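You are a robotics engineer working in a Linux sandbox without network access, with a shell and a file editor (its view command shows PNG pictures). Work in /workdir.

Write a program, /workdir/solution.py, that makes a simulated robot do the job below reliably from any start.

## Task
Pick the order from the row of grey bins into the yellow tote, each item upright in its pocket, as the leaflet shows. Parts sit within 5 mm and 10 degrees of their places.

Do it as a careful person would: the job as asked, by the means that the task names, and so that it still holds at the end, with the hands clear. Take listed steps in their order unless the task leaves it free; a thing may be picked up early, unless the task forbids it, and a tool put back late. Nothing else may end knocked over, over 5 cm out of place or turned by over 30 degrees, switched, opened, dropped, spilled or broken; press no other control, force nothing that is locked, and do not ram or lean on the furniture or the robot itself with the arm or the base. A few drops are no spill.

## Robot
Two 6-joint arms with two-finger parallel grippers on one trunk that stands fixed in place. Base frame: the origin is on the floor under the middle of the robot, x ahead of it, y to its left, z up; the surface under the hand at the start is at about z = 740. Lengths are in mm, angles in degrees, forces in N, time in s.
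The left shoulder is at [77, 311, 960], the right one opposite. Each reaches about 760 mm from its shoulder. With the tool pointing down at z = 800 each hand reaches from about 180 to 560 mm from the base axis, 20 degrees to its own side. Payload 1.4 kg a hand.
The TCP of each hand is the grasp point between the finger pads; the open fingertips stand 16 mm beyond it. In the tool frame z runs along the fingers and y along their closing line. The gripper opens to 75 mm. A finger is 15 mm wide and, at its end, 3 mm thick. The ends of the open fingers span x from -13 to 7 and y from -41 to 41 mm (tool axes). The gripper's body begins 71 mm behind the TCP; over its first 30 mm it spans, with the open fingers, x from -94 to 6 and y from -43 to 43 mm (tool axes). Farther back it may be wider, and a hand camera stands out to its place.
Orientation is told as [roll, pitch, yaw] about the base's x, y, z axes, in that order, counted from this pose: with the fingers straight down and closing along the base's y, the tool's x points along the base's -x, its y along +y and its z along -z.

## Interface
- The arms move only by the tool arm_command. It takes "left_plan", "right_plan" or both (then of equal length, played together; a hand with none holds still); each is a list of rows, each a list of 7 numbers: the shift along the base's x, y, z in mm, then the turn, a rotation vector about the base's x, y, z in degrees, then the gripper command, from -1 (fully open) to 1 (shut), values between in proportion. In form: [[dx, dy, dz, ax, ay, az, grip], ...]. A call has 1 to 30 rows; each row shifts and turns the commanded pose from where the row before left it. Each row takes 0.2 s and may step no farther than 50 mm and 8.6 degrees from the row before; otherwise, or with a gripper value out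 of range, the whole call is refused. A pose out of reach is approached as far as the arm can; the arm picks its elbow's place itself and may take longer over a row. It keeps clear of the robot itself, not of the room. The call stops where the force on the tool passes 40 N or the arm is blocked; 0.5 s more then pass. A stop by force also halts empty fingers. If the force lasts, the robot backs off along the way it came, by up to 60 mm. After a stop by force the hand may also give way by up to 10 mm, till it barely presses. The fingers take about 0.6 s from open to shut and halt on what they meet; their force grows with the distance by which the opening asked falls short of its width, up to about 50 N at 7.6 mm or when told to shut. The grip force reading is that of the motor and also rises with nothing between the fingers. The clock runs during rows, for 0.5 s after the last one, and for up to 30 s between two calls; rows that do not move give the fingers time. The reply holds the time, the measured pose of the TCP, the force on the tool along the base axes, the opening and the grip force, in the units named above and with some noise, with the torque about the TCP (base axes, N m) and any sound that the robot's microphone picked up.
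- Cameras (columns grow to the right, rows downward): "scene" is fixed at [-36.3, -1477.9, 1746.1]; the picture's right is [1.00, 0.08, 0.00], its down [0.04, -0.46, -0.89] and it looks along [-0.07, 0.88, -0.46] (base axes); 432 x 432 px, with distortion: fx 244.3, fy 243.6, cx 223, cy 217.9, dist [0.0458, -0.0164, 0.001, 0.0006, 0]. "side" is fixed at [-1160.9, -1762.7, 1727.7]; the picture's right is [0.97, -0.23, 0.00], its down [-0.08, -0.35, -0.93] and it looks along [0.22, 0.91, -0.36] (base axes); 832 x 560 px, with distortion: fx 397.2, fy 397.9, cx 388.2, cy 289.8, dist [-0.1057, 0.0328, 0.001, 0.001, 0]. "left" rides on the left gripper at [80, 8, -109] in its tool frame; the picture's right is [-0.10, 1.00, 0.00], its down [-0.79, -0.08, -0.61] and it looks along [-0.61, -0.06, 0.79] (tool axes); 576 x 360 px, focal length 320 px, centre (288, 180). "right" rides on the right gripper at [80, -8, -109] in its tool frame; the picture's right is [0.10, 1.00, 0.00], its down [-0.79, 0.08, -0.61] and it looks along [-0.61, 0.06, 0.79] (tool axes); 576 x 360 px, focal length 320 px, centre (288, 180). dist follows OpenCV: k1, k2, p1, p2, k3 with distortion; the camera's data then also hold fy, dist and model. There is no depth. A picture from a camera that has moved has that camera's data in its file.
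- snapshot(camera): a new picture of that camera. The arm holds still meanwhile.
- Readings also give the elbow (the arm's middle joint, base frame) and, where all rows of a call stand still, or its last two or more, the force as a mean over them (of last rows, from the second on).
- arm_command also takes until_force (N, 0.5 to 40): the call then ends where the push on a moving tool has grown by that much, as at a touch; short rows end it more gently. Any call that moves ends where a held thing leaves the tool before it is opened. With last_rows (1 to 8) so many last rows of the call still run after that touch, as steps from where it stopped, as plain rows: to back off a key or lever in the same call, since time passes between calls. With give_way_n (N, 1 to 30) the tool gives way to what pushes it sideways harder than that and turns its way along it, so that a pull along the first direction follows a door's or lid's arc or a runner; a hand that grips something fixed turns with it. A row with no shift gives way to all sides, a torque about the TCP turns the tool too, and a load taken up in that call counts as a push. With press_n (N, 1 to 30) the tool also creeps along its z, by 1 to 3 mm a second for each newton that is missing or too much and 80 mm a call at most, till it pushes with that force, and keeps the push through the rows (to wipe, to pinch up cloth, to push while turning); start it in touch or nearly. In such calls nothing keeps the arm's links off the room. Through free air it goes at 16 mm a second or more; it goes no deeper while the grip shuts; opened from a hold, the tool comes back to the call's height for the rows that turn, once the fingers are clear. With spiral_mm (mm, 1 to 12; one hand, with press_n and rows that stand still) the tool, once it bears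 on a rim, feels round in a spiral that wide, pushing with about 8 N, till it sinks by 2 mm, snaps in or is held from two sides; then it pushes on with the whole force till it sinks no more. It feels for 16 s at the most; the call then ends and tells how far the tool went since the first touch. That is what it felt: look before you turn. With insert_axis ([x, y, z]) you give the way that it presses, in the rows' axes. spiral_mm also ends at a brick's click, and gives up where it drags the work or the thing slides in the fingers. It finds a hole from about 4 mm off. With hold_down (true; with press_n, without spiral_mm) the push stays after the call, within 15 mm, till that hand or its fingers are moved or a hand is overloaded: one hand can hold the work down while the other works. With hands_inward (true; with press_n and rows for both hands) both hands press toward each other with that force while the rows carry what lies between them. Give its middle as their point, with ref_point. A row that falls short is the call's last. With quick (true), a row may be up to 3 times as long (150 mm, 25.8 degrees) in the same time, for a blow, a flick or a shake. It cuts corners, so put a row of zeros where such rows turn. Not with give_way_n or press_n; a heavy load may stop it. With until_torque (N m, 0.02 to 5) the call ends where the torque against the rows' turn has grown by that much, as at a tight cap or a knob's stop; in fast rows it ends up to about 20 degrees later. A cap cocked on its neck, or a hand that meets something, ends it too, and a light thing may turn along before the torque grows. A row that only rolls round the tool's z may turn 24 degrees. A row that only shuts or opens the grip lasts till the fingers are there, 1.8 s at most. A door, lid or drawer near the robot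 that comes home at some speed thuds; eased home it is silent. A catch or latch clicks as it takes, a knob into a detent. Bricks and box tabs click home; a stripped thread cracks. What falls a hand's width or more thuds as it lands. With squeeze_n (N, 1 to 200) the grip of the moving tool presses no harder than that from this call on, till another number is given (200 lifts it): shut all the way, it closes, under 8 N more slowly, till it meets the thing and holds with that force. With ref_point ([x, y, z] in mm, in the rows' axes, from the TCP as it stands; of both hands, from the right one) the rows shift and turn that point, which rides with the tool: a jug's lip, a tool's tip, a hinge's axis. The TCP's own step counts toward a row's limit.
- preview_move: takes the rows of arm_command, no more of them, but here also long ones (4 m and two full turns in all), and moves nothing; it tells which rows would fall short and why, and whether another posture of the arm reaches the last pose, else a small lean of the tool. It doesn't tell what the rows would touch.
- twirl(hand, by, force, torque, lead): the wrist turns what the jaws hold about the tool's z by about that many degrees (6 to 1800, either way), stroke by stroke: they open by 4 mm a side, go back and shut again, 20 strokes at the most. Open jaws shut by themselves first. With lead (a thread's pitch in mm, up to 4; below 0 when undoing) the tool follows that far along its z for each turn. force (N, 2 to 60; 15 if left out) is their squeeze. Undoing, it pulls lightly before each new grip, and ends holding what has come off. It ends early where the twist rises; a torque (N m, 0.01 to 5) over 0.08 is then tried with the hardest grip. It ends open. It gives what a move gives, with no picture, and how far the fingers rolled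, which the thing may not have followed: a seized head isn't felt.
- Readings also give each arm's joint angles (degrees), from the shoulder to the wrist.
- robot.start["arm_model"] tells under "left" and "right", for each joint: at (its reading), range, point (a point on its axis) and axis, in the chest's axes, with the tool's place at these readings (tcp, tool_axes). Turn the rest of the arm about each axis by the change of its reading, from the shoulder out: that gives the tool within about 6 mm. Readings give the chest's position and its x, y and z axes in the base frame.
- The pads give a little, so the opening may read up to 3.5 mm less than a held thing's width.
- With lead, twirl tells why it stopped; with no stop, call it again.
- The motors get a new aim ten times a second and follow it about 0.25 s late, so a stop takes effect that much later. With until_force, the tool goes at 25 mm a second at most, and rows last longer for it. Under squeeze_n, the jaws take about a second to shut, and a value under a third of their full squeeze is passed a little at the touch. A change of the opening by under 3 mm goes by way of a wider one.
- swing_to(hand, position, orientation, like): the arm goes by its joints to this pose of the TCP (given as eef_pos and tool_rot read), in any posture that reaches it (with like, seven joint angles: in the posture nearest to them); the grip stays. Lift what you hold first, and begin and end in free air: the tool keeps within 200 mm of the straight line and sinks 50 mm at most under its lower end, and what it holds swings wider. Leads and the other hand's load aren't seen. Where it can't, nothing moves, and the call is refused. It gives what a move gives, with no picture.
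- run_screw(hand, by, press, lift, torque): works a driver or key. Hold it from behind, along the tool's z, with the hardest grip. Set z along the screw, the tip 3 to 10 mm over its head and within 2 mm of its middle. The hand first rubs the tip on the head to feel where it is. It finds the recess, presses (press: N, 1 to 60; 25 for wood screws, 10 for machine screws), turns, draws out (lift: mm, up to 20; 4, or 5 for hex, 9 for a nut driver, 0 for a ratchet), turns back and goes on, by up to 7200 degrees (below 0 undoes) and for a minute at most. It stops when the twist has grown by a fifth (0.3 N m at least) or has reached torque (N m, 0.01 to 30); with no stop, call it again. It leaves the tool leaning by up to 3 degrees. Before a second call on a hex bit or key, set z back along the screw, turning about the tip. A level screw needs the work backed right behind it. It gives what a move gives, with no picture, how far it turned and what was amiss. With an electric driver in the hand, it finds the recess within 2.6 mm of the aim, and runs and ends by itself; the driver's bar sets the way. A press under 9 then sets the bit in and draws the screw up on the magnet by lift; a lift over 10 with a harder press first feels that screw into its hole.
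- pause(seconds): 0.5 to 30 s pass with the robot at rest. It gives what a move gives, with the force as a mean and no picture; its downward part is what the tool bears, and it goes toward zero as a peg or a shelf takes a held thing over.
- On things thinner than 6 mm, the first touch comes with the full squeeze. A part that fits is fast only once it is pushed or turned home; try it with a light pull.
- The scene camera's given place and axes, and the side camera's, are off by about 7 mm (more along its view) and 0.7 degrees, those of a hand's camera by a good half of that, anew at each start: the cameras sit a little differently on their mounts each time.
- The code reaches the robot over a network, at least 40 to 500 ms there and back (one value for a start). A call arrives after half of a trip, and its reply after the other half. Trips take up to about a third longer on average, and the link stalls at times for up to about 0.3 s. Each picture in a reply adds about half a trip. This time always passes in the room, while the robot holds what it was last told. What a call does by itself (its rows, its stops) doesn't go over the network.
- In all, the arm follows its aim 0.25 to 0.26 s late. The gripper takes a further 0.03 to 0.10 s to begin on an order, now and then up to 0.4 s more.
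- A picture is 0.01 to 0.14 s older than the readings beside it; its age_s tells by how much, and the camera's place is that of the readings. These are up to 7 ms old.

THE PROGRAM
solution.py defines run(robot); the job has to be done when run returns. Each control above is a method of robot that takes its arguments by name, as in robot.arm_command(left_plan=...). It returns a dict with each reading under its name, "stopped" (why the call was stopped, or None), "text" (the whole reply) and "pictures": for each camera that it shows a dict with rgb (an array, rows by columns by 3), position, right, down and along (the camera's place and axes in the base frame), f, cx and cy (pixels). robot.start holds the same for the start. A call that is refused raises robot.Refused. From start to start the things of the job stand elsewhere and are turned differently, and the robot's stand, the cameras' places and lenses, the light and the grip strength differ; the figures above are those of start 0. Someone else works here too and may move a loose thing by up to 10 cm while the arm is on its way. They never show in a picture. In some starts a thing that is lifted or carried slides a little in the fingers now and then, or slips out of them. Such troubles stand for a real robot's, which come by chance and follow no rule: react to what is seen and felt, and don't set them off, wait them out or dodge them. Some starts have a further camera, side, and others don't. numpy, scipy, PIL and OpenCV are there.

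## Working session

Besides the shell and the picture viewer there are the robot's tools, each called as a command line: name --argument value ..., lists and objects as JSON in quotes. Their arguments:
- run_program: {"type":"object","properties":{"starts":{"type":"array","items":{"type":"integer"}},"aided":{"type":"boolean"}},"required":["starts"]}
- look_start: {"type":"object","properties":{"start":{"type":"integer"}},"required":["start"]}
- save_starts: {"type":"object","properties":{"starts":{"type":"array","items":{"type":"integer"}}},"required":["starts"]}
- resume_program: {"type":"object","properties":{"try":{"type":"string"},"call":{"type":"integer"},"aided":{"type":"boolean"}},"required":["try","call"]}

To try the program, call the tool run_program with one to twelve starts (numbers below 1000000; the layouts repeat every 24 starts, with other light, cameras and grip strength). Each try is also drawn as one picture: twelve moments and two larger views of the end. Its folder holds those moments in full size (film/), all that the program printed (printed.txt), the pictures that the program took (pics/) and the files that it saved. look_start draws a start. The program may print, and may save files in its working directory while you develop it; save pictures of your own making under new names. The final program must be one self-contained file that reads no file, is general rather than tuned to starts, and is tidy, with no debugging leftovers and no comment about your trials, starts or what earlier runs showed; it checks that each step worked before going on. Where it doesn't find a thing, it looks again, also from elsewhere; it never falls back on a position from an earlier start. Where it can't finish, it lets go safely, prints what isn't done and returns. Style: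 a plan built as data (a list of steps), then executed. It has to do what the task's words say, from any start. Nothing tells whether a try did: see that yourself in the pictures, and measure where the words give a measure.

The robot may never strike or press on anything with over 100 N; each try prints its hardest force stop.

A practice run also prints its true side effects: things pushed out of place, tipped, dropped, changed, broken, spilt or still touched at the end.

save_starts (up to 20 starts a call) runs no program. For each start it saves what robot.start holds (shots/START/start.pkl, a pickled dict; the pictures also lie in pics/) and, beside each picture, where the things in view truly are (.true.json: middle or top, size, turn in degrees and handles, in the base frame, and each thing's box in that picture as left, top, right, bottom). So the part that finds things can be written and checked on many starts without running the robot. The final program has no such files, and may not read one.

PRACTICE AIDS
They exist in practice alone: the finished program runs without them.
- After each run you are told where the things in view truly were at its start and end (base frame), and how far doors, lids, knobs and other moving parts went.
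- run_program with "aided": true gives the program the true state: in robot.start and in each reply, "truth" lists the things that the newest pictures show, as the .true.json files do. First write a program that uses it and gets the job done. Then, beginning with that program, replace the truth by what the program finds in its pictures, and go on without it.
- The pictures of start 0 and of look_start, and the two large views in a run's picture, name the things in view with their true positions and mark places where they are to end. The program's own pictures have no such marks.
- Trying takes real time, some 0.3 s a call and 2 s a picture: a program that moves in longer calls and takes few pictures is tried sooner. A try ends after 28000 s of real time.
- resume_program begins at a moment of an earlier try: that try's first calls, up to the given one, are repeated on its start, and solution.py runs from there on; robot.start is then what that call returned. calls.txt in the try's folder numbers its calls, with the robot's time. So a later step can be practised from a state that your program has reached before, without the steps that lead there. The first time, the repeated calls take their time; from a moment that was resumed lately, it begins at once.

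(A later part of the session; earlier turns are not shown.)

```bash
cd /workdir && sed -n 1,300p src/c_see.py
```

```text
# ---------------------------------------------------------------------------------------------
# Pictures
# ---------------------------------------------------------------------------------------------

def white_balanced(rgb):
    image = cv2.GaussianBlur(rgb.astype(np.float32), (0, 0), 0.6)
    sample = image[::4, ::4].reshape(-1, 3)
    sample = sample[sample.sum(1) > 120]
    white = np.ones(3, np.float32)
    for limit in (0.35, 0.15, 0.08):
        grey = sample[np.ptp(sample / white, axis=1) < limit * (sample / white).max(1)]
        if len(grey) > 50:
            white = np.median(grey / grey.mean(1, keepdims=True), 0)
    return image / white


def alike(rgb, other):
    """Whether two pictures show the same to within a pixel, whatever their brightness."""
    change = np.subtract(*(np.log(cv2.GaussianBlur(image.mean(2), (0, 0), 1.5) + 20) for image in (rgb, other)))
    return np.quantile(abs(change - cv2.GaussianBlur(change, (0, 0), 5)), 0.995) < 0.08


def tint_of(rgb, kind):
    """How much of this kind's colour each pixel has; that of a finger is darkness."""
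    if kind is FINGER:
        return 60 * np.maximum(6 - np.log(rgb.mean(-1) + 10), 0)
    hue, tolerance = np.radians(kind.hue, dtype=np.float32)
    a = rgb[..., 0] - (rgb[..., 1] + rgb[..., 2]) / 2
    b = (rgb[..., 1] - rgb[..., 2]) * 0.866
    along, across = a * np.cos(hue) + b * np.sin(hue), abs(b * np.cos(hue) - a * np.sin(hue))
    return np.maximum(along - 4 * np.maximum(across - np.tan(tolerance) * abs(along), 0), 0)


def sample(image, pixels):
    x, y = np.moveaxis(np.clip(pixels, -1e4, 1e4).astype(np.float32), -1, 0)
    return cv2.remap(image, np.atleast_2d(x), np.atleast_2d(y), cv2.INTER_LINEAR,
                     borderMode=cv2.BORDER_REPLICATE).reshape(x.shape + image.shape[2:])


class Picture:
    """A hand camera's picture, and where the arm was for it."""

    def __init__(self, arm, data):
        self.arm = arm
        self.joints = arm.read_joints(camera_pose(data) @ inverse(arm.mount))
        self.focal, self.centre = data["f"], np.array([data["cx"], data["cy"]]) - 0.5
        self.rgb = white_balanced(data["rgb"])
        self.opening = arm.reading("width")
        self.tints = {}

    @property
    def camera(self):
        return self.arm.camera_at(self.joints)

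    @property
    def tool(self):
        return self.arm.tool_at(self.joints)

    def project(self, points, pose):
        """The pixels of points; pose is that of their frame in the camera's."""
        seen = points @ pose[:3, :3].T + pose[:3, 3]
        return self.focal * seen[..., :2] / np.maximum(seen[..., 2:], 1.0) + self.centre

    def tint(self, kind):
        if kind not in self.tints:
            self.tints[kind] = tint_of(self.rgb, kind)
        return self.tints[kind]

    def free(self, margin):
        """1 where the picture shows the room, 0 at its border and within margin of the hand."""
        mask = np.zeros(self.rgb.shape[:2], np.uint8)
        mask[3:-3, 3:-3] = 1
        parts = [[(x, y, -64) for x in (8, -94) for y in (-62, 62)]]
        for sign in (-1, 1):
            parts.append([(x, sign * (self.opening / 2 + y), z)
                          for z, back, thickness in zip(FINGER_Z, FINGER_BACK, FINGER_THICKNESS)
                          for x in (FINGER_FRONT, back) for y in (0, thickness)])
        for part in parts:
            pixels = self.project(np.array(part, float), inverse(self.camera) @ self.tool)
            hull = cv2.convexHull(pixels.round().astype(np.int32))
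            cv2.fillConvexPoly(mask, hull, 0)
            cv2.polylines(mask, [hull], True, 0, 2 * margin + 1)
        return mask.astype(np.float32)


# ---------------------------------------------------------------------------------------------
# Fitting the edges of a thing to a picture
# ---------------------------------------------------------------------------------------------

UP = np.array([0.0, 0.0, 1.0])

# Points on a thing's edges, their normals in the picture, and the pixels where they were found.
Sighting = namedtuple("Sighting", "picture points normals found")
# A fitted pose, the share of the visible edges that were found, and those edges.
Fit = namedtuple("Fit", "pose match sighting")


def outline(kind, step, grow=0.0):
    """Points around a thing's footprint, in their order, and the outward normals there."""
    a, b = np.add(kind.half, grow)
    if kind.round:
        angles = np.linspace(0, 360, int(2 * np.pi * a / step), endpoint=False)
        normals = turn(2, angles)[:, :3, 0]
        return a * normals, normals
    points, normals = [], []
    for quarter, (out, along) in enumerate(((a, b), (b, a), (a, b), (b, a))):
        normal, tangent = turn(2, 90.0 * quarter)[:3, :2].T
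        spread = np.linspace(-along, along, int(2 * along / step) + 1)
        points += [out * normal + place * tangent for place in spread]
        normals += [normal] * len(spread)
    return np.array(points), np.array(normals)


def goods_edges(kind, eye):
    """The silhouette from eye: points, their tangents, and directions away from the colour."""
    points, normals = outline(kind, 3.0)
    tangents = np.cross(UP, normals)
    facing = ((eye - points) * normals).sum(1) > 0
    top, foot = facing != (eye[2] > kind.height), facing != (eye[2] < 0)
    edges = [(points[top] + kind.height * UP, tangents[top], normals[top] + UP),
             (points[foot], tangents[foot], normals[foot] - UP)]
    heights = np.arange(2.0, kind.height, 3.0)[:, None]
    for index in np.flatnonzero(facing != np.roll(facing, 1)):
        edges.append(np.broadcast_arrays(points[index] + heights * UP, UP,
                                         normals[index] + normals[index - 1]))
    return [np.concatenate(part) for part in zip(*edges)]


def tote_edges(eye):
    """Likewise for the tote's yellow: its rim, and what shows of the floors of its pockets."""
    def ray_at(points, height):
        return points + (eye - points) * ((height - points[:, 2:]) / (eye[2] - points[:, 2:]))

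    edges = []

    def add(points, away, keep):
        edges.append((points[keep], np.cross(UP, away[keep]), away[keep]))

    inside = TOTE._replace(half=TOTE_INSIDE)
    lip = FOAM_TOP - CHAMFER
    for pocket, kind in POCKETS.items():
        middle = pocket_pose(np.eye(4), pocket)[:3, 3] * (1, 1, 0)
        for height, grow in ((POCKET_FLOOR, 0.0), (lip, 0.0), (FOAM_TOP, CHAMFER)):
            points, normals = outline(kind, 5.0, POCKET_PLAY + grow)
            points = points + middle + height * UP
            at_floor, at_lip, at_top = (outline_distance(kind, ray_at(points, level) - middle) - POCKET_PLAY
                                        for level in (POCKET_FLOOR, lip, FOAM_TOP))
            add(points, normals, (np.maximum(np.maximum(at_floor, at_lip), at_top - CHAMFER) < 0.01)
                & (np.minimum(at_floor, at_lip) < -2)
                & (outline_distance(inside, ray_at(points, TOTE.height)) < -3))
    points, normals = outline(inside, 6.0)
    facing = ((eye - points) * normals).sum(1)
    add(points + TOTE.height * UP, -normals, facing > 0)
    add(points + FOAM_TOP * UP, -normals, facing < -10)
    points, normals = outline(TOTE, 6.0)
    add(points + TOTE.height * UP, normals, ((eye - points) * normals).sum(1) < -5)
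    return [np.concatenate(part) for part in zip(*edges)]


def finger_edges():
    """Likewise for a finger whose inner face lies at y = 0."""
    z = np.arange(-28.0, 15.0, 2.0)
    nodes, backs, thicknesses = np.transpose(FINGER_OUTLINE)
    inner = np.c_[np.interp(z, nodes, backs), 0 * z, z]
    outer = np.c_[FINGER_FRONT + 0 * z, np.interp(z, nodes, thicknesses), z]
    return (np.vstack([inner, outer]), np.vstack([np.gradient(inner, axis=0), np.gradient(outer, axis=0)]),
            np.repeat([[0.0, -1.0, 0.0], [0.0, 1.0, 0.0]], len(z), 0))


def hidden(points, eye, things):
    """Which points lie behind one of the things, seen from eye."""
    covered = np.zeros(len(points), bool)
    for thing in things:
        start, end = carry(inverse(thing.pose), points), carry(inverse(thing.pose), eye[None])
        below = thing.kind.height - start[:, 2]
        share = np.clip(below / np.maximum(end[:, 2] - start[:, 2], 1e-3), 0, 1)
        ray = start + (end - start) * (np.linspace(0, 1, 16)[:, None] * share)[..., None]
        within = (outline_distance(thing.kind, ray) < 1.0) & (ray[..., 2] > -1)
        covered |= (within != within[0]).any(0)
    return covered


def visible_edges(picture, thing, others, held=False):
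    """The thing's edge points that the picture should show, their pixels and their normals."""
    camera = picture.camera
    view = inverse(camera) @ thing.pose
    eye = inverse(view)[:3, 3]
    points, tangents, away = (tote_edges(eye) if thing.kind is TOTE else
                              finger_edges() if thing.kind is FINGER else goods_edges(thing.kind, eye))
    pixels = picture.project(points, view)
    normals = (picture.project(points + 0.1 * tangents, view) - pixels)[:, ::-1] * (1, -1)
    normals *= np.sign((normals * (picture.project(points + 0.1 * away, view) - pixels)).sum(1))[:, None]
    normals /= np.linalg.norm(normals, axis=1, keepdims=True) + 1e-12
    keep = (abs(pixels - picture.centre) < picture.centre - 3).all(1)
    if not held:
        keep &= sample(picture.free(3), pixels) > 0.5
    if thing.pocket:
        keep &= points[:, 2] > FOAM_TOP
    if thing.kind is TOTE:
        for other in others:
            if other.pocket:
                keep &= outline_distance(other.kind, points - pocket_pose(np.eye(4), other.pocket)[:3, 3]) > 8
    keep &= ~hidden(carry(thing.pose, points), camera[:3, 3], [other for other in others if other is not thing])
    return points[keep], pixels[keep], normals[keep]


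def best_slide(tint, pixels, normals, reach):
    """The shift in the picture, up to reach, that puts the points on the edges of a colour."""
    soft = cv2.GaussianBlur(np.sqrt(tint), (0, 0), 1.5)
    slope = np.dstack([cv2.Sobel(soft, -1, 1, 0), cv2.Sobel(soft, -1, 0, 1)])
    steps = np.linspace(-reach, reach, 2 * int(reach / 1.5) + 1)
    slides = np.stack(np.meshgrid(steps, steps), -1).reshape(-1, 2)
    scores = -np.tanh((sample(slope, pixels + slides[:, None]) * normals).sum(-1) / 6).sum(1)
    return slides[scores.argmax()]


def find_edges(tint, pixels, normals, reach):
    """Where the colour ends along each normal, and whether it does so within reach."""
    steps = np.arange(-reach - 1, reach + 1.01, 0.5)
    lines, along = pixels[:, None] + normals[:, None] * steps[:, None], normals[:, None, ::-1] * (1, -1)
    values = np.mean([sample(tint, lines + aside * along) for aside in (-1, 0, 1)], 0)
    drops, steps = values[:, :-2] - values[:, 2:], steps[1:-1]
    best = np.clip((drops * (1 - 0.5 * (steps / (reach + 1)) ** 2)).argmax(1), 1, len(steps) - 2)
    before, peak, after = (drops[np.arange(len(best)), best + k] for k in (-1, 0, 1))
    offset = steps[best] + np.clip(0.25 * (before - after) / np.minimum(before - 2 * peak + after, -1e-6), -0.5, 0.5)
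    return pixels + normals * (offset[:, None] - 0.1), (peak > 1.5) & (peak > 0.97 * np.maximum(before, after))


def misses(sighting, view):
    """How far, in pixels, the edges were found from where they should be."""
    return ((sighting.picture.project(sighting.points, view) - sighting.found) * sighting.normals).sum(1)


def softened(errors, scale):
    return errors / np.sqrt(1 + (errors / scale) ** 2)


def trace(picture, thing, others, spread, reach, pivot=None):
    """Fit a thing's pose to a picture; it may change by about spread, in the frame pivot."""
    held = pivot is not None
    pivot = pivot if held else thing.pose
    rest, to_camera, tint = inverse(pivot) @ thing.pose, inverse(picture.camera), picture.tint(thing.kind)
    fitted, change = Thing(thing.kind, thing.pose, thing.pocket), np.zeros(6)
    others = [other for other in others if other is not thing]
    zoom = 1.0 if thing.kind in (TOTE, FINGER) else max(220 / apart(picture.camera, middle_of(thing)), 1.0)
    for stage, near in enumerate(zoom * np.array([7.0, 5.0, 3.0, 2.0])):
        points, pixels, normals = visible_edges(picture, fitted, others, held)
        if len(points) < 20:
            return Fit(thing.pose, 0.0, None)
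        if stage == 0:
            pixels = pixels + best_slide(tint, pixels, normals, reach)
        found, sure = find_edges(tint, pixels, normals, near)
        sighting = Sighting(picture, points[sure], normals[sure], found[sure])

        def residuals(change, scale):
            errors = misses(sighting, to_camera @ pivot @ nudge(change * spread) @ rest)
            return np.concatenate([softened(errors, scale), change])

        for scale in (50.0, near / 3)[stage > 0:]:
            change = least_squares(residuals, change, args=(scale,), method="lm").x
        fitted.pose = pivot @ nudge(change * spread) @ rest
    good = abs(misses(sighting, to_camera @ fitted.pose)) < zoom
    return Fit(fitted.pose, good.sum() / len(points), Sighting(picture, *(part[good] for part in sighting[1:])))


def sight_fingers(picture):
    """Sightings of the open fingers, with their points in the tool frame."""
    sightings = []
    for sign in (-1, 1):
        place = np.diag([1.0, sign, 1.0, 1.0]) @ shift(y=picture.opening / 2 + FINGER_PAD)
        fit = trace(picture, Thing(FINGER, picture.tool @ place), [], FLAWS_SPREAD[MOUNT], 20, picture.tool)
        if fit.match > 0.7:
            sightings.append(fit.sighting._replace(points=carry(place, fit.sighting.points)))
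    return sightings


def calibrate(arms, tote, sightings, fingers):
    """Find the arms' flaws and the tote's place that explain the sightings of tote and fingers."""
    def unpack(values):
        flaws = FLAWS_EXPECTED + values[3:].reshape(len(arms), -1) * FLAWS_SPREAD
        return tote.pose @ standing(20 * values[0], 20 * values[1], 0.0, 5 * values[2]), flaws

    def residuals(values, scale):
        pose, flaws = unpack(values)
        parts = [values[3:], 0.01 * values[:3]]
        for arm, its_flaws in zip(arms, flaws):
            own = [sighting for sighting in sightings if sighting.picture.arm is arm]
            if own:
                cameras = arm.camera_at(np.array([sighting.picture.joints for sighting in own]), its_flaws)
                parts += [softened(misses(sighting, view), scale)
                          for sighting, view in zip(own, inverse(cameras) @ pose)]
            view = inverse(arm.mount @ nudge(its_flaws[MOUNT]))
            parts += [softened(misses(sighting, view), scale) for sighting in fingers if sighting.picture.arm is arm]
        return np.concatenate(parts)

    values = np.concatenate([np.zeros(3), *((arm.flaws - FLAWS_EXPECTED) / FLAWS_SPREAD for arm in arms)])
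    for scale in (50.0, 1.5):
        values = least_squares(residuals, values, args=(scale,), method="lm", ftol=1e-3).x
```

```bash
cd /workdir && sed -n 300,570p src/c_see.py
```

```text
        values = least_squares(residuals, values, args=(scale,), method="lm", ftol=1e-3).x
    tote.pose, flaws = unpack(values)
    for arm, its_flaws in zip(arms, flaws):
        arm.flaws = its_flaws


# ---------------------------------------------------------------------------------------------
# Following a thing that slides in the fingers
# ---------------------------------------------------------------------------------------------

GRAINS = (4.0, 2.0, 1.0)
SLIDE_SPREAD = np.array([15, 1.5, 15, 2, 15, 2])
SLIDES = np.mgrid[-24:25:2.0, 0:1, -12:33:2.0, 0:1, -36:37:4.0, 0:1].reshape(6, -1).T

# Points on a held thing and, for each grain, how they looked and how much that counts.
Imprint = namedtuple("Imprint", "points looks weights")


def markings(picture, kind, grain):
    """The details of a picture that change little with the light: in colour and in brightness."""
    brightness = picture.rgb.mean(-1) + 10
    layers = np.dstack([np.minimum(picture.tint(kind) / brightness, 0.6) / 2, np.log(brightness)])
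    return cv2.GaussianBlur(layers, (0, 0), grain) - cv2.GaussianBlur(layers, (0, 0), 2 * grain)


def imprint_of(picture, thing, others):
    """How a thing of known pose looks in a picture."""
    pixels = np.stack(np.meshgrid(*(np.arange(8.0, 2 * middle - 8, 2.0) for middle in picture.centre)), -1)
    camera = picture.camera
    rays = np.dstack([(pixels - picture.centre) / picture.focal, np.ones(pixels.shape[:2])]) @ camera[:3, :3].T
    rays /= np.linalg.norm(rays, axis=2, keepdims=True)
    points, gaps = np.zeros_like(rays) + camera[:3, 3], np.full(pixels.shape[:2], np.inf)
    for _ in range(20):
        ahead = solid_distance(thing, points)
        points += rays * (ahead * (ahead < gaps))[..., None]
        gaps = np.minimum(gaps, ahead)
    covered = np.zeros(gaps.shape, np.uint8)
    covered[gaps < 3.0] = hidden(points[gaps < 3.0], camera[:3, 3], others)
    keep = (gaps < 3.0) & (cv2.dilate(covered, np.ones((9, 9), np.uint8)) == 0)
    inside = 2 * cv2.distanceTransform((keep & (gaps < 0.3)).astype(np.uint8), cv2.DIST_L2, 3)[keep]
    return Imprint(carry(inverse(thing.pose), points[keep]),
                   [sample(markings(picture, thing.kind, grain), pixels[keep]) for grain in GRAINS],
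                   [np.c_[np.ones(len(inside)), inside > 3 * grain] for grain in GRAINS])


def slide_of(values):
    x, y, z, roll, pitch, yaw = np.moveaxis(values, -1, 0)
    return shift(x, y, z) @ turn(0, roll) @ turn(2, yaw) @ turn(1, pitch)


def follow_slide(picture, kind, imprint, hold):
    """The hold that makes the imprint fit the picture.

    Also gives how well it fits, up to 1, and by how many pixels the thing has moved.
    """
    tool, rest = inverse(picture.camera) @ picture.tool, inverse(hold)
    layers = [markings(picture, kind, grain) for grain in GRAINS]

    def pixels_for(values, some=slice(None)):
        seen = carry(tool @ slide_of(values) @ rest, imprint.points[some])
        return picture.focal * seen[..., :2] / seen[..., 2:] + picture.centre

    def differences(values, level, some=slice(None)):
        pixels = pixels_for(values, some)
        in_view = np.clip((picture.centre - abs(pixels - picture.centre)).min(-1, keepdims=True) / 8, 0, 1)
        now, then = (in_view * imprint.weights[level][some] * looks
                     for looks in (sample(layers[level], pixels), imprint.looks[level][some]))
        now, then = (part / np.sqrt((part ** 2).sum((-2, -1), keepdims=True) + 1e-3) for part in (now, then))
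        return (now - then).reshape(*values.shape[:-1], -1)

    def refined(values):
        stiffness = 2e-3 / SLIDE_SPREAD ** 2
        for level in np.repeat(range(len(GRAINS)), 6):
            errors, *nudged = differences(values + np.vstack([np.zeros(6), 0.2 * np.eye(6)]), level)
            slopes = (np.array(nudged) - errors) / 0.2
            values = values - np.linalg.solve(slopes @ slopes.T + np.diag(stiffness),
                                              slopes @ errors + stiffness * values)
        return 1 - (differences(values, level) ** 2).sum() / 2, values

    misfits = (differences(SLIDES, 0, slice(None, None, len(imprint.points) // 300 + 1)) ** 2).sum(1)
    match, values = max(map(refined, [np.zeros(6), *SLIDES[np.argsort(misfits)[:4]]]), key=lambda fit: fit[0])
    moved = abs(pixels_for(values) - pixels_for(np.zeros(6)))[:, 1].mean()
    return inverse(slide_of(values) @ rest), match, moved


# ---------------------------------------------------------------------------------------------
# Finding things in views from above
# ---------------------------------------------------------------------------------------------

def table_grid(cell, around=None, radius=0.0):
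    """Places on the table that the arms can reach, or those around one place."""
    low, high = ((170, -720), (840, 720)) if around is None else (around - radius, around + radius)
    return np.stack(np.meshgrid(*(np.arange(a, b, cell) for a, b in zip(low, high))), -1)


def from_above(picture, image, grid, height, camera):
    """An image as it would look from above, if all of it lay at one height."""
    points = np.dstack([grid, np.full(grid.shape[:2], height)])
    return sample(image, picture.project(points, inverse(camera)))


def stencil(kind, yaw, cell, border):
    """The signed distance from a turned footprint, on a small grid around it."""
    count = int((np.hypot(*kind.half) + border) / cell)
    steps = np.arange(-count, count + 1) * cell
    return outline_distance(kind, np.stack(np.meshgrid(steps, steps), -1) @ turn(2, yaw)[:2, :2])


def correlate(image, kernel):
    return cv2.filter2D(image, -1, kernel.astype(np.float32), borderType=cv2.BORDER_CONSTANT)


def spot_tote(picture, tilts=((0, 0),), around=None):
    """Search for the yellow rim around dark foam, trying the camera at some tilts.

    Gives the score and the tote's pose as it seems from where the camera is believed to be.
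    """
    cell, camera = 5.0, picture.camera
    grid = table_grid(cell, around, 330.0)
    yellow = cv2.GaussianBlur(np.minimum(picture.tint(TOTE) / 30, 1), (0, 0), 1.5) * picture.free(0)
    kernels = {}
    for yaw in np.arange(60.0, 121.0, 4.0):
        distance = stencil(TOTE, yaw, cell, 10)
        rim, foam = np.exp(-((distance + 4) / 6) ** 2), np.exp(-((distance + 24) / 6) ** 2)
        kernels[yaw] = rim / rim.sum() - foam / foam.sum()
    best = (0.0, None)
    for tilt in tilts:
        tilted = shift(*camera[:3, 3]) @ nudge((0, 0, 0, *tilt, 0)) @ shift(*-camera[:3, 3]) @ camera
        top = from_above(picture, yellow, grid, TABLE + TOTE.height, tilted)
        for yaw, kernel in kernels.items():
            _, score, _, (column, row) = cv2.minMaxLoc(correlate(top, kernel))
            if score > best[0]:
                best = (score, camera @ inverse(tilted) @ standing(*grid[row, column], TABLE, yaw))
    return best


def top_view(pictures, grid, height):
    """The pictures merged at one height: colour, edge directions, and where any of them saw."""
    colour, edges, weights = 0.0, 0.0, 0.0
    for picture in pictures:
        camera = picture.camera
        layers = np.dstack([cv2.GaussianBlur(picture.rgb, (0, 0), 0.6), picture.free(8)])
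        top = from_above(picture, layers, grid, height, camera)
        dx, dy = (cv2.Sobel(np.sqrt(top[..., :3]), -1, *order, scale=1 / 8) for order in ((1, 0), (0, 1)))
        xx, yy, xy = (dx * dx).sum(-1), (dy * dy).sum(-1), (dx * dy).sum(-1)
        drop = camera[2, 3] - height
        steep = drop / np.sqrt(((grid - camera[:2, 3]) ** 2).sum(-1) + drop ** 2)
        weight = (cv2.erode(top[..., 3], None) * np.maximum(steep - 0.2, 0) ** 2).astype(np.float32)[..., None]
        colour = colour + weight * top[..., :3]
        edges = edges + weight * np.dstack([xx - yy, 2 * xy]) / (xx + yy + 0.1)[..., None]
        weights = weights + weight
    return colour / (weights + 1e-9), edges / (weights + 1e-9), (weights[..., 0] > 1e-4).astype(np.float32)


def top_scores(kind, view, cell):
    """For each place, how well the top of this kind fits there, and at which yaw."""
    colour, edges, seen = view
    if kind is BIN:
        yaws = np.arange(57.0, 124.0, 3.0)
    else:
        yaws = np.arange(0.0, 1 if kind.round else 90 if kind.half[0] == kind.half[1] else 180, 7.5)
    fitting = tint_of(colour, kind) / 20 if kind.hue else 1.5 - np.ptp(colour, axis=2) / 25
    fitting = np.clip(fitting, 0, 1) * seen
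    scores = []
    for yaw in yaws:
        distance = stencil(kind, yaw, cell, 6) + (BIN_WALL / 2 if kind is BIN else 0)
        dy, dx = np.gradient(distance / cell)
        line, face = np.exp(-(distance / 1.5) ** 2), distance < -3

        def along(part):
            part = part / part.sum()
            return (correlate(edges[..., 0], part * (dx * dx - dy * dy))
                    + correlate(edges[..., 1], part * 2 * dx * dy)) / np.maximum(correlate(seen, part), 0.7)

        if kind is BIN:
            sides = [along(line * (dx * x + dy * y > 0.7)) for x, y in ((1, 0), (0, 1), (-1, 0), (0, -1))]
            scores.append((np.mean(sides, 0) + np.min(sides, 0)) / 2)
        else:
            scores.append(along(line) * np.clip(correlate(fitting, face / face.sum()) / 0.6, 0, 1) ** 2)
    return np.max(scores, 0), yaws[np.argmax(scores, 0)]


def tops_of(kind, pictures, around=None, radius=0.0):
    """Things of this kind that the pictures may show, with their scores, the best first."""
    cell = 2.5 if kind is BIN else 2.0
    grid = table_grid(cell, around, radius)
    height = TABLE + kind.height + (0.0 if kind is BIN else BIN_FLOOR / 2)
    scores, yaws = top_scores(kind, top_view(pictures, grid, height), cell)
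    peaks = (scores > 0.3) & (scores == cv2.dilate(scores, np.ones((9, 9), np.uint8)))
    return sorted(((score, Thing(kind, standing(*xy, TABLE, yaw)))
                   for score, xy, yaw in zip(scores[peaks], grid[peaks], yaws[peaks])), key=lambda top: -top[0])


def stands_in(thing, container):
    return outline_distance(container.kind, carry(inverse(container.pose), thing.pose[None, :3, 3]))[0] < 0


def overlaps(thing, other):
    points, _ = outline(thing.kind, 10.0, -8.0)
    points = carry(inverse(other.pose) @ thing.pose, points)
    return stands_in(thing, other) or outline_distance(other.kind, points).min() < 0


def grounded(thing, world):
    """The thing's pose, upright on the table or on the floor of the bin that it stands in."""
    raised = any(other.kind is BIN and stands_in(thing, other) for other in world)
    return standing(*thing.xy, TABLE + BIN_FLOOR * raised, thing.yaw)


ON_THE_TABLE = np.array([15, 15, 1.0, 0.3, 0.3, 6])


def confirm(thing, pictures, world):
    """Fit the thing to the pictures that show it best; gives the share of its edges found."""
    def size(picture):
        points, _, _ = visible_edges(picture, thing, world)
        return len(points) / np.linalg.norm(picture.camera[:3, 3] - thing.pose[:3, 3])

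    thing.pose = grounded(thing, world)
    fits = [trace(picture, thing, world, ON_THE_TABLE, 6) for picture in sorted(pictures, key=size)[-3:]]
    fits = [fit for fit in fits if fit.sighting]
    if not fits:
        return 0.0
    weights = [len(fit.sighting.points) ** 2 + 1 for fit in fits]
    change = np.average([six_of(inverse(thing.pose) @ fit.pose) for fit in fits], 0, weights)
    thing.pose = thing.pose @ nudge(change)
    thing.pose = grounded(thing, world)
    return np.average([fit.match for fit in fits], 0, weights)


def find_bins(pictures, tote):
    bins = []
    for score, candidate in tops_of(BIN, pictures):
        if score > 0.38 and candidate.xy[0] < tote.xy[0] and not any(overlaps(candidate, other) for other in [tote, *bins]):
            bins.append(candidate)
    return bins


def find_goods(wanted, pictures, world, around=None, radius=0.0):
    """Standing goods, where nothing is known to stand; wanted tells how many of each kind.

    More than that are only believed where they show clearly.
    """
    def free(thing, others):
        return not any(other.kind is not BIN and overlaps(thing, other) for other in others)

    candidates = []
    for kind, count in wanted.items():
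        tops = []
        for score, thing in tops_of(kind, pictures, around, radius):
            thing.pose = grounded(thing, world)
            in_a_bin = thing.pose[2, 3] > TABLE
            if len(tops) < count + 4 and free(thing, world + tops) and (kind in ORDERED_GOODS or in_a_bin):
                tops.append(thing)
                candidates.append((score * (0.4 + confirm(thing, pictures, world) if kind.hue else 1.0), thing))
    found = []
    for score, thing in sorted(candidates, key=lambda candidate: -candidate[0]):
        expected = sum(other.kind is thing.kind for other in found) < wanted[thing.kind]
        if score > (0.38 if expected else 0.7) and free(thing, world + found):
            thing.score = score
            found.append(thing)
    return found
```

```bash
cd /workdir && cat src/d_plan.py hooks.py
```

```text
# ---------------------------------------------------------------------------------------------
# Choosing grips
# ---------------------------------------------------------------------------------------------

HOVER = 40.0                    # how far above its goal the tool is aimed
PICK_PLAY = (22.0, 14.0)        # what the opening may exceed the width by, to take a thing
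RELEASE_PLAY = 9.0
RELEASE_RISES = (0.0, 7.0, 14.0)    # how far above a pocket's floor a thing may be let go
REGRIP_COST = 10.0

Grip = namedtuple("Grip", "lean depth quarter")
# A way to stand at a thing: the tool's pose, the fingers' opening, and what speaks against it.
Stance = namedtuple("Stance", "cost tool opening rise")


@dataclass
class Load:
    """What a hand holds; hold is the tool's pose in the thing's frame."""
    thing: Thing
    hold: np.ndarray
    width: float
    imprint: Imprint


def hand_spheres(opening, side):
    """Centres and radii, in the tool frame, of spheres that cover the hand and its fingers' way."""
    camera = shift(88.5, 9 * side, -120) @ turn(1, -37.5)
    corners = np.array([(x, y, z) for x in (-9, 9) for y in (-9, 9) for z in (-9, 9)], float)
    spheres = [(*corner, 7) for corner in carry(camera, corners)]
    spheres += [(65, 9 * side, -124, 12), (40, 9 * side, -125, 12), (-20, 0, -150, 48)]
    spheres += [(x, y, z, 4) for x, z in ((8, -64), (-25, -64), (8, -100)) for y in range(-60, 61, 20)]
    for z, back, thickness in zip(FINGER_Z, FINGER_BACK, FINGER_THICKNESS):
        outer = opening / 2 + FINGER_PAD + thickness
        points = [(x, outer) for x in np.linspace(FINGER_FRONT, max(back, -30), 4)]
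        if z > -35:
            points += [(x, y) for x in (FINGER_FRONT, back)[:1 + (z > 0)]
                       for y in np.linspace(opening / 2 - 10, outer, 3, endpoint=False)]
        spheres += [(x, sign * y, z, 0) for x, y in points for sign in (-1, 1)]
    spheres = np.array(spheres, float)
    return spheres[:, :3], spheres[:, 3]


def clearance(arm, tools, opening, obstacles):
    """The hand's distance from the nearest obstacle, at each of these poses."""
    centres, radii = hand_spheres(opening, arm.side)
    points = carry(tools, centres)
    middles = carry(tools, np.array([[30.0, 0.0, -55.0]]))[:, 0, :2]
    nearest = (points[..., 2] - radii - TABLE).min(-1)
    for thing in obstacles:
        near = np.linalg.norm(middles - thing.xy, axis=1) < 125 + np.hypot(*thing.kind.half)
        if near.any():
            distance = (solid_distance(thing, points[near]) - radii).min(-1)
            nearest[near] = np.minimum(nearest[near], distance)
    return nearest


def pose_costs(arm, tools, opening, obstacles):
    """How bad each tool pose is, for its joints and its clearance; infinite if it won't do."""
    costs = np.full(len(tools), np.inf)
    room = np.where(tools[:, 1, 3] * arm.side > -260, arm.joint_room(tools), 0.0)
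    able = np.flatnonzero(room > 1.5)
    room[able] = np.minimum(room[able], arm.joint_room(shift(z=HOVER) @ tools[able]) + 1.0)
    able = np.flatnonzero(room > 1.5)
    if len(able):
        free = np.minimum(clearance(arm, tools[able], opening, obstacles), arm.body_room(tools[able]) + 4.0)
        wrist_side = arm.joints_for(tools[able])[:, 4]
        costs[able] = np.where(free > 1.0, 12 * np.exp(-free / 3) + 4 * np.exp(-room[able] / 6)
                               + (wrist_side / 45) ** 2, np.inf)
        for failed in arm.misgivings:
            costs[able] += 5 * np.exp(-((six_of(inverse(failed) @ tools[able]) / 20) ** 2).sum(1))
    return costs


def period_of(kind):
    """The least turn about its own axis that leaves a thing's shape as it is; fine steps if round."""
    return 10.0 if kind.round else 90.0 if kind.half[0] == kind.half[1] else 180.0


def stances(arm, kind, poses, holds, width, obstacles, purpose):
    """The best stance for each pose of a thing and each hold, to "take", "insert" or "stand" it."""
    if purpose == "take":
        options = [(0.0, min(width + play, FULL_OPENING), 1.5 * rank) for rank, play in enumerate(PICK_PLAY)]
    else:
        options = [(rise, width + RELEASE_PLAY, rise / 3) for rise in RELEASE_RISES if purpose == "insert" or not rise]
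    spins = turn(2, np.arange(0.0, 360.0, period_of(kind)))
    tools = poses[:, None, None] @ spins @ holds[:, None]
    costs = np.concatenate([pose_costs(arm, (shift(z=rise) @ tools).reshape(-1, 4, 4), opening, obstacles)
                            .reshape(tools.shape[:3]) + extra for rise, opening, extra in options], -1)
    option, spin = np.divmod(costs.argmin(-1), len(spins))
    rises, openings, _ = np.array(options).T[:, option]
    tools = np.take_along_axis(tools, spin[..., None, None, None], 2)[:, :, 0]
    return Stance(costs.min(-1), shift(z=rises) @ tools, openings, rises)


def stance(arm, kind, pose, hold, width, obstacles, purpose):
    return Stance(*(part[0, 0] for part in stances(arm, kind, pose[None], hold[None], width, obstacles, purpose)))


def grips_for(kind):
    quarters = (0, 90) if period_of(kind) == 180 else (0,)
    return [Grip(lean, depth, quarter) for quarter in quarters for lean in range(0, 71, 5) for depth in (6, 12, 18, 25, 32)]


def width_in(kind, grip):
    return 2.0 * kind.half[1 if grip.quarter == 0 else 0]


def hold_of(kind, grip):
    return tool_pose(0.0, 0.0, kind.height - grip.depth, grip.quarter, grip.lean)


def grip_costs(arms, kind, poses, obstacles, purpose, wanted=True):
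    """The cost of each wanted grip of each arm at each of these poses of a thing."""
    grips = grips_for(kind)
    costs = np.full((len(poses), len(arms), len(grips)), np.inf)
    own = np.array([(grip.lean / 85) ** 2 + 1.0 * np.exp((12 - grip.depth) / 7) for grip in grips])
    for arm, its_costs, its_wanted in zip(arms, costs.swapaxes(0, 1), np.broadcast_to(wanted, costs.shape[1:])):
        for quarter in (0, 90):
            chosen = [index for index, grip in enumerate(grips) if grip.quarter == quarter and its_wanted[index]]
            if chosen:
                holds = np.array([hold_of(kind, grips[index]) for index in chosen])
                width = width_in(kind, grips[chosen[0]])
                its_costs[:, chosen] = stances(arm, kind, poses, holds, width, obstacles, purpose).cost
    return costs + own


def free_spots(kind, surface, obstacles):
    """Poses where a thing can stand for a while, within the known part of the table."""
    places = table_grid(25.0).reshape(-1, 2)
    places = places[[cv2.pointPolygonTest(surface, tuple(place), True) > 25 for place in places]]
    points = np.c_[places, np.full(len(places), TABLE + 25)]
    gap = np.min([solid_distance(thing, points) if thing.kind is not BIN else
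                  abs(outline_distance(BIN, carry(inverse(thing.pose), points)) + BIN_WALL / 2) - BIN_WALL / 2
                  for thing in obstacles], 0)
    yaws = (0.0,) if kind.round else np.arange(0.0, period_of(kind), 15.0)
    return np.array([grounded(Thing(kind, standing(*place, TABLE, yaw)), obstacles)
                     for place in places[gap > np.hypot(*kind.half) + 12] for yaw in yaws])


# ===== development hooks (not part of the final program) =====
import pickle as _pk, time as _time, traceback as _tb, sys as _sys
np.set_printoptions(precision=1, suppress=True, linewidth=200)
_LOG = []; _REC = []; _ST = {'truth': {}, 'n': 0, 'pic': 0, 'clock': 0}
def _log(*a): _LOG.append(f"[{_ST['n']:3d} {_ST['clock']:5.0f}] " + ' '.join(str(x) for x in a))
class _Robot:
    def __init__(s, r): s.r = r; s.start = r.start; s.Refused = r.Refused
    def arm_command(s, **k):
        _ST['n'] += 1
        o = s.r.arm_command(**k); _ST['clock'] = o.get('clock', 0)
        extra = [l for l in o['text'].split('\n') if not l.startswith(('left_', 'right_', 'clock', 'chest')) and 'allow a turn' not in l]
        if extra or o['stopped']: _log('   reply', (o['stopped'] or str(extra))[:150])
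        return o
    def snapshot(s, **k):
        _ST['n'] += 1; _ST['file'] = _ST.get('file', -1) + 1; o = s.r.snapshot(**k); _ST['last_truth'] = o.get('truth'); return o
_look = Arm.look
def _look2(s):
    n0 = _ST['n']; p = _look(s)
    if _ST['n'] > n0 + 2: _log('  shots', _ST['n'] - n0)
    _ST['pic'] += 1; p.number = _ST['pic']; p.truth = _ST['last_truth']
    _REC.append(dict(n=p.number, file=_ST['file'], call=_ST['n'], arm=s.name, joints=p.joints, flaws=s.flaws.copy(), opening=p.opening, truth=p.truth, fits=[],
                     hold=s.load and (s.load.thing.kind.name, s.load.hold.copy()), world=[(t.kind.name, t.pose.copy(), t.pocket) for t in _ST['job'].world]))
    return p
Arm.look = _look2
_trace = trace
def trace(picture, thing, others, spread, reach, pivot=None):
    f = _trace(picture, thing, others, spread, reach, pivot); who = _sys._getframe(1).f_code.co_name
    if not who.startswith(('<list', 'confirm', 'sight_f')):
        pv = thing.pose if pivot is None else pivot
        ch = six_of(inverse(pv) @ f.pose @ inverse(thing.pose) @ pv)
        _log('  trace', who, 'pic', picture.number, thing.kind.name[:7], f'match {f.match:.2f}', 'n', len(f.sighting.points) if f.sighting else 0, 'change', ch, 'at', f.pose[:3, 3])
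        _REC[picture.number - 1]['fits'].append((who, thing.kind.name, thing.pose.copy(), f.pose.copy(), f.match, pivot is not None, thing.pocket))
    return f
def _wrap(cls, name, before=None, after=None):
    if not hasattr(cls, name): return
    fn = getattr(cls, name)
    def w(s, *a, **k):
        if before: _log(name, *before(s, *a, **k))
        t = _time.process_time(); r = fn(s, *a, **k)
        if after: _log(name, *after(s, r, *a, **k), f'cpu {_time.process_time()-t:.1f}')
        return r
    setattr(cls, name, w)
def _things(w): return ' '.join(f"{t.kind.name[:3]}({t.xy[0]:.0f},{t.xy[1]:.0f},{t.yaw:.0f}|{getattr(t,'score',0):.2f})" for t in w)
_err = lambda arm, g: (arm.name[0], 'miss', (arm.pose - g)[:3, 3], six_of(inverse(g) @ arm.pose)[3:], 'F', arm.reading('wrist_force'), 'q', arm.read_joints(arm.read_pose()).round(0))
_wrap(Job, 'take_stock', after=lambda s, r, *a: (_things(s.world),))
_wrap(Job, 'get_bearings', after=lambda s, r: ('\n', *(str(a.flaws.round(2).tolist()) + '\n' for a in s.arms)))
_wrap(Job, 'fill', before=lambda s, k, *a: ('=========', k.name, *a))
_wrap(Job, 'refresh', after=lambda s, r, *a: (_things(r), 'loose', sum(len(s.loose(k)) for k in ORDERED_GOODS)))
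_wrap(Job, 'hardest_pocket', after=lambda s, r: (r,))
_wrap(Job, 'pull_tote', before=lambda s, h, w: (w, *(_plan(a, k, s.without(s.tote)) for a, k in zip(s.arms, h))))
_wrap(Job, 'lower_into', after=lambda s, r, *a: (r,))
_wrap(Job, 'bring_over', after=lambda s, r, arm, p, purpose, *a: (purpose, r and _plan(arm, r[0], s.world)))
_wrap(Job, 'choose_grip', after=lambda s, r, t, p: (p, r[0].name, *r[1:]))
_wrap(Job, 'stand_aside', after=lambda s, r, *a: (_things(s.world[-1:]),))
_wrap(Job, 'insert', after=lambda s, r, *a: (bool(r),))
_wrap(Arm, 'settle', after=lambda s, r, g, *a: _err(s, g))
_wrap(Arm, 'feel_to', after=lambda s, r, g, *a, **k: ('near' if r < 4 else f'SHORT {r:.0f}', *_err(s, g)))
_wrap(Arm, 'set_fingers', after=lambda s, r, o: (s.name[0], o, s.reading('width'), s.reading('finger_force')))
def _plan(arm, r, obstacles):
    return f"cost {r.cost:.1f} open {r.opening} rise {r.rise} {r.tool[:3, 3]} hd {yaw_of(r.tool @ turn(1, 180)):.0f} lean {180 - tilt_of(r.tool):.0f} clear {clearance(arm, r.tool[None], r.opening, obstacles)} room {arm.joint_room(r.tool):.1f}"
_stance = stance
def stance(*a):
    r = _stance(*a); _log('  stance', a[-1], _plan(a[0], r, a[5])); return r
_follow_slide = follow_slide
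def follow_slide(picture, kind, imprint, hold):
    h, m, px = _follow_slide(picture, kind, imprint, hold)
    _log('  SLID' if px > 3 else '  still', 'pic', picture.number, f'match {m:.2f} px {px:.1f} n {len(imprint.points)}', six_of(inverse(h) @ hold))
    _REC[picture.number - 1]['fits'].append(('check_load', kind.name, picture.tool @ inverse(hold), picture.tool @ inverse(h), m, True, None))
    return h, m, px
_init = Job.__init__
def _init2(s, robot): _init(s, robot); _ST['job'] = s
Job.__init__ = _init2
_print = print
def print(*a): _log('PRINT', *a); _print(*a)
_run = run
def run(robot):
    try: _run(_Robot(robot))
    except Exception: _log(_tb.format_exc()); _print(_tb.format_exc()[-600:])
    finally:
        _log('end cpu', _time.process_time())
        open('log.txt', 'w').write('\n'.join(_LOG) + '\n')
        _pk.dump(dict(rec=_REC, mounts={a.name: a.mount for a in _ST['job'].arms}, flaws={a.name: a.flaws for a in _ST['job'].arms}), open('rec.pkl', 'wb'))
```

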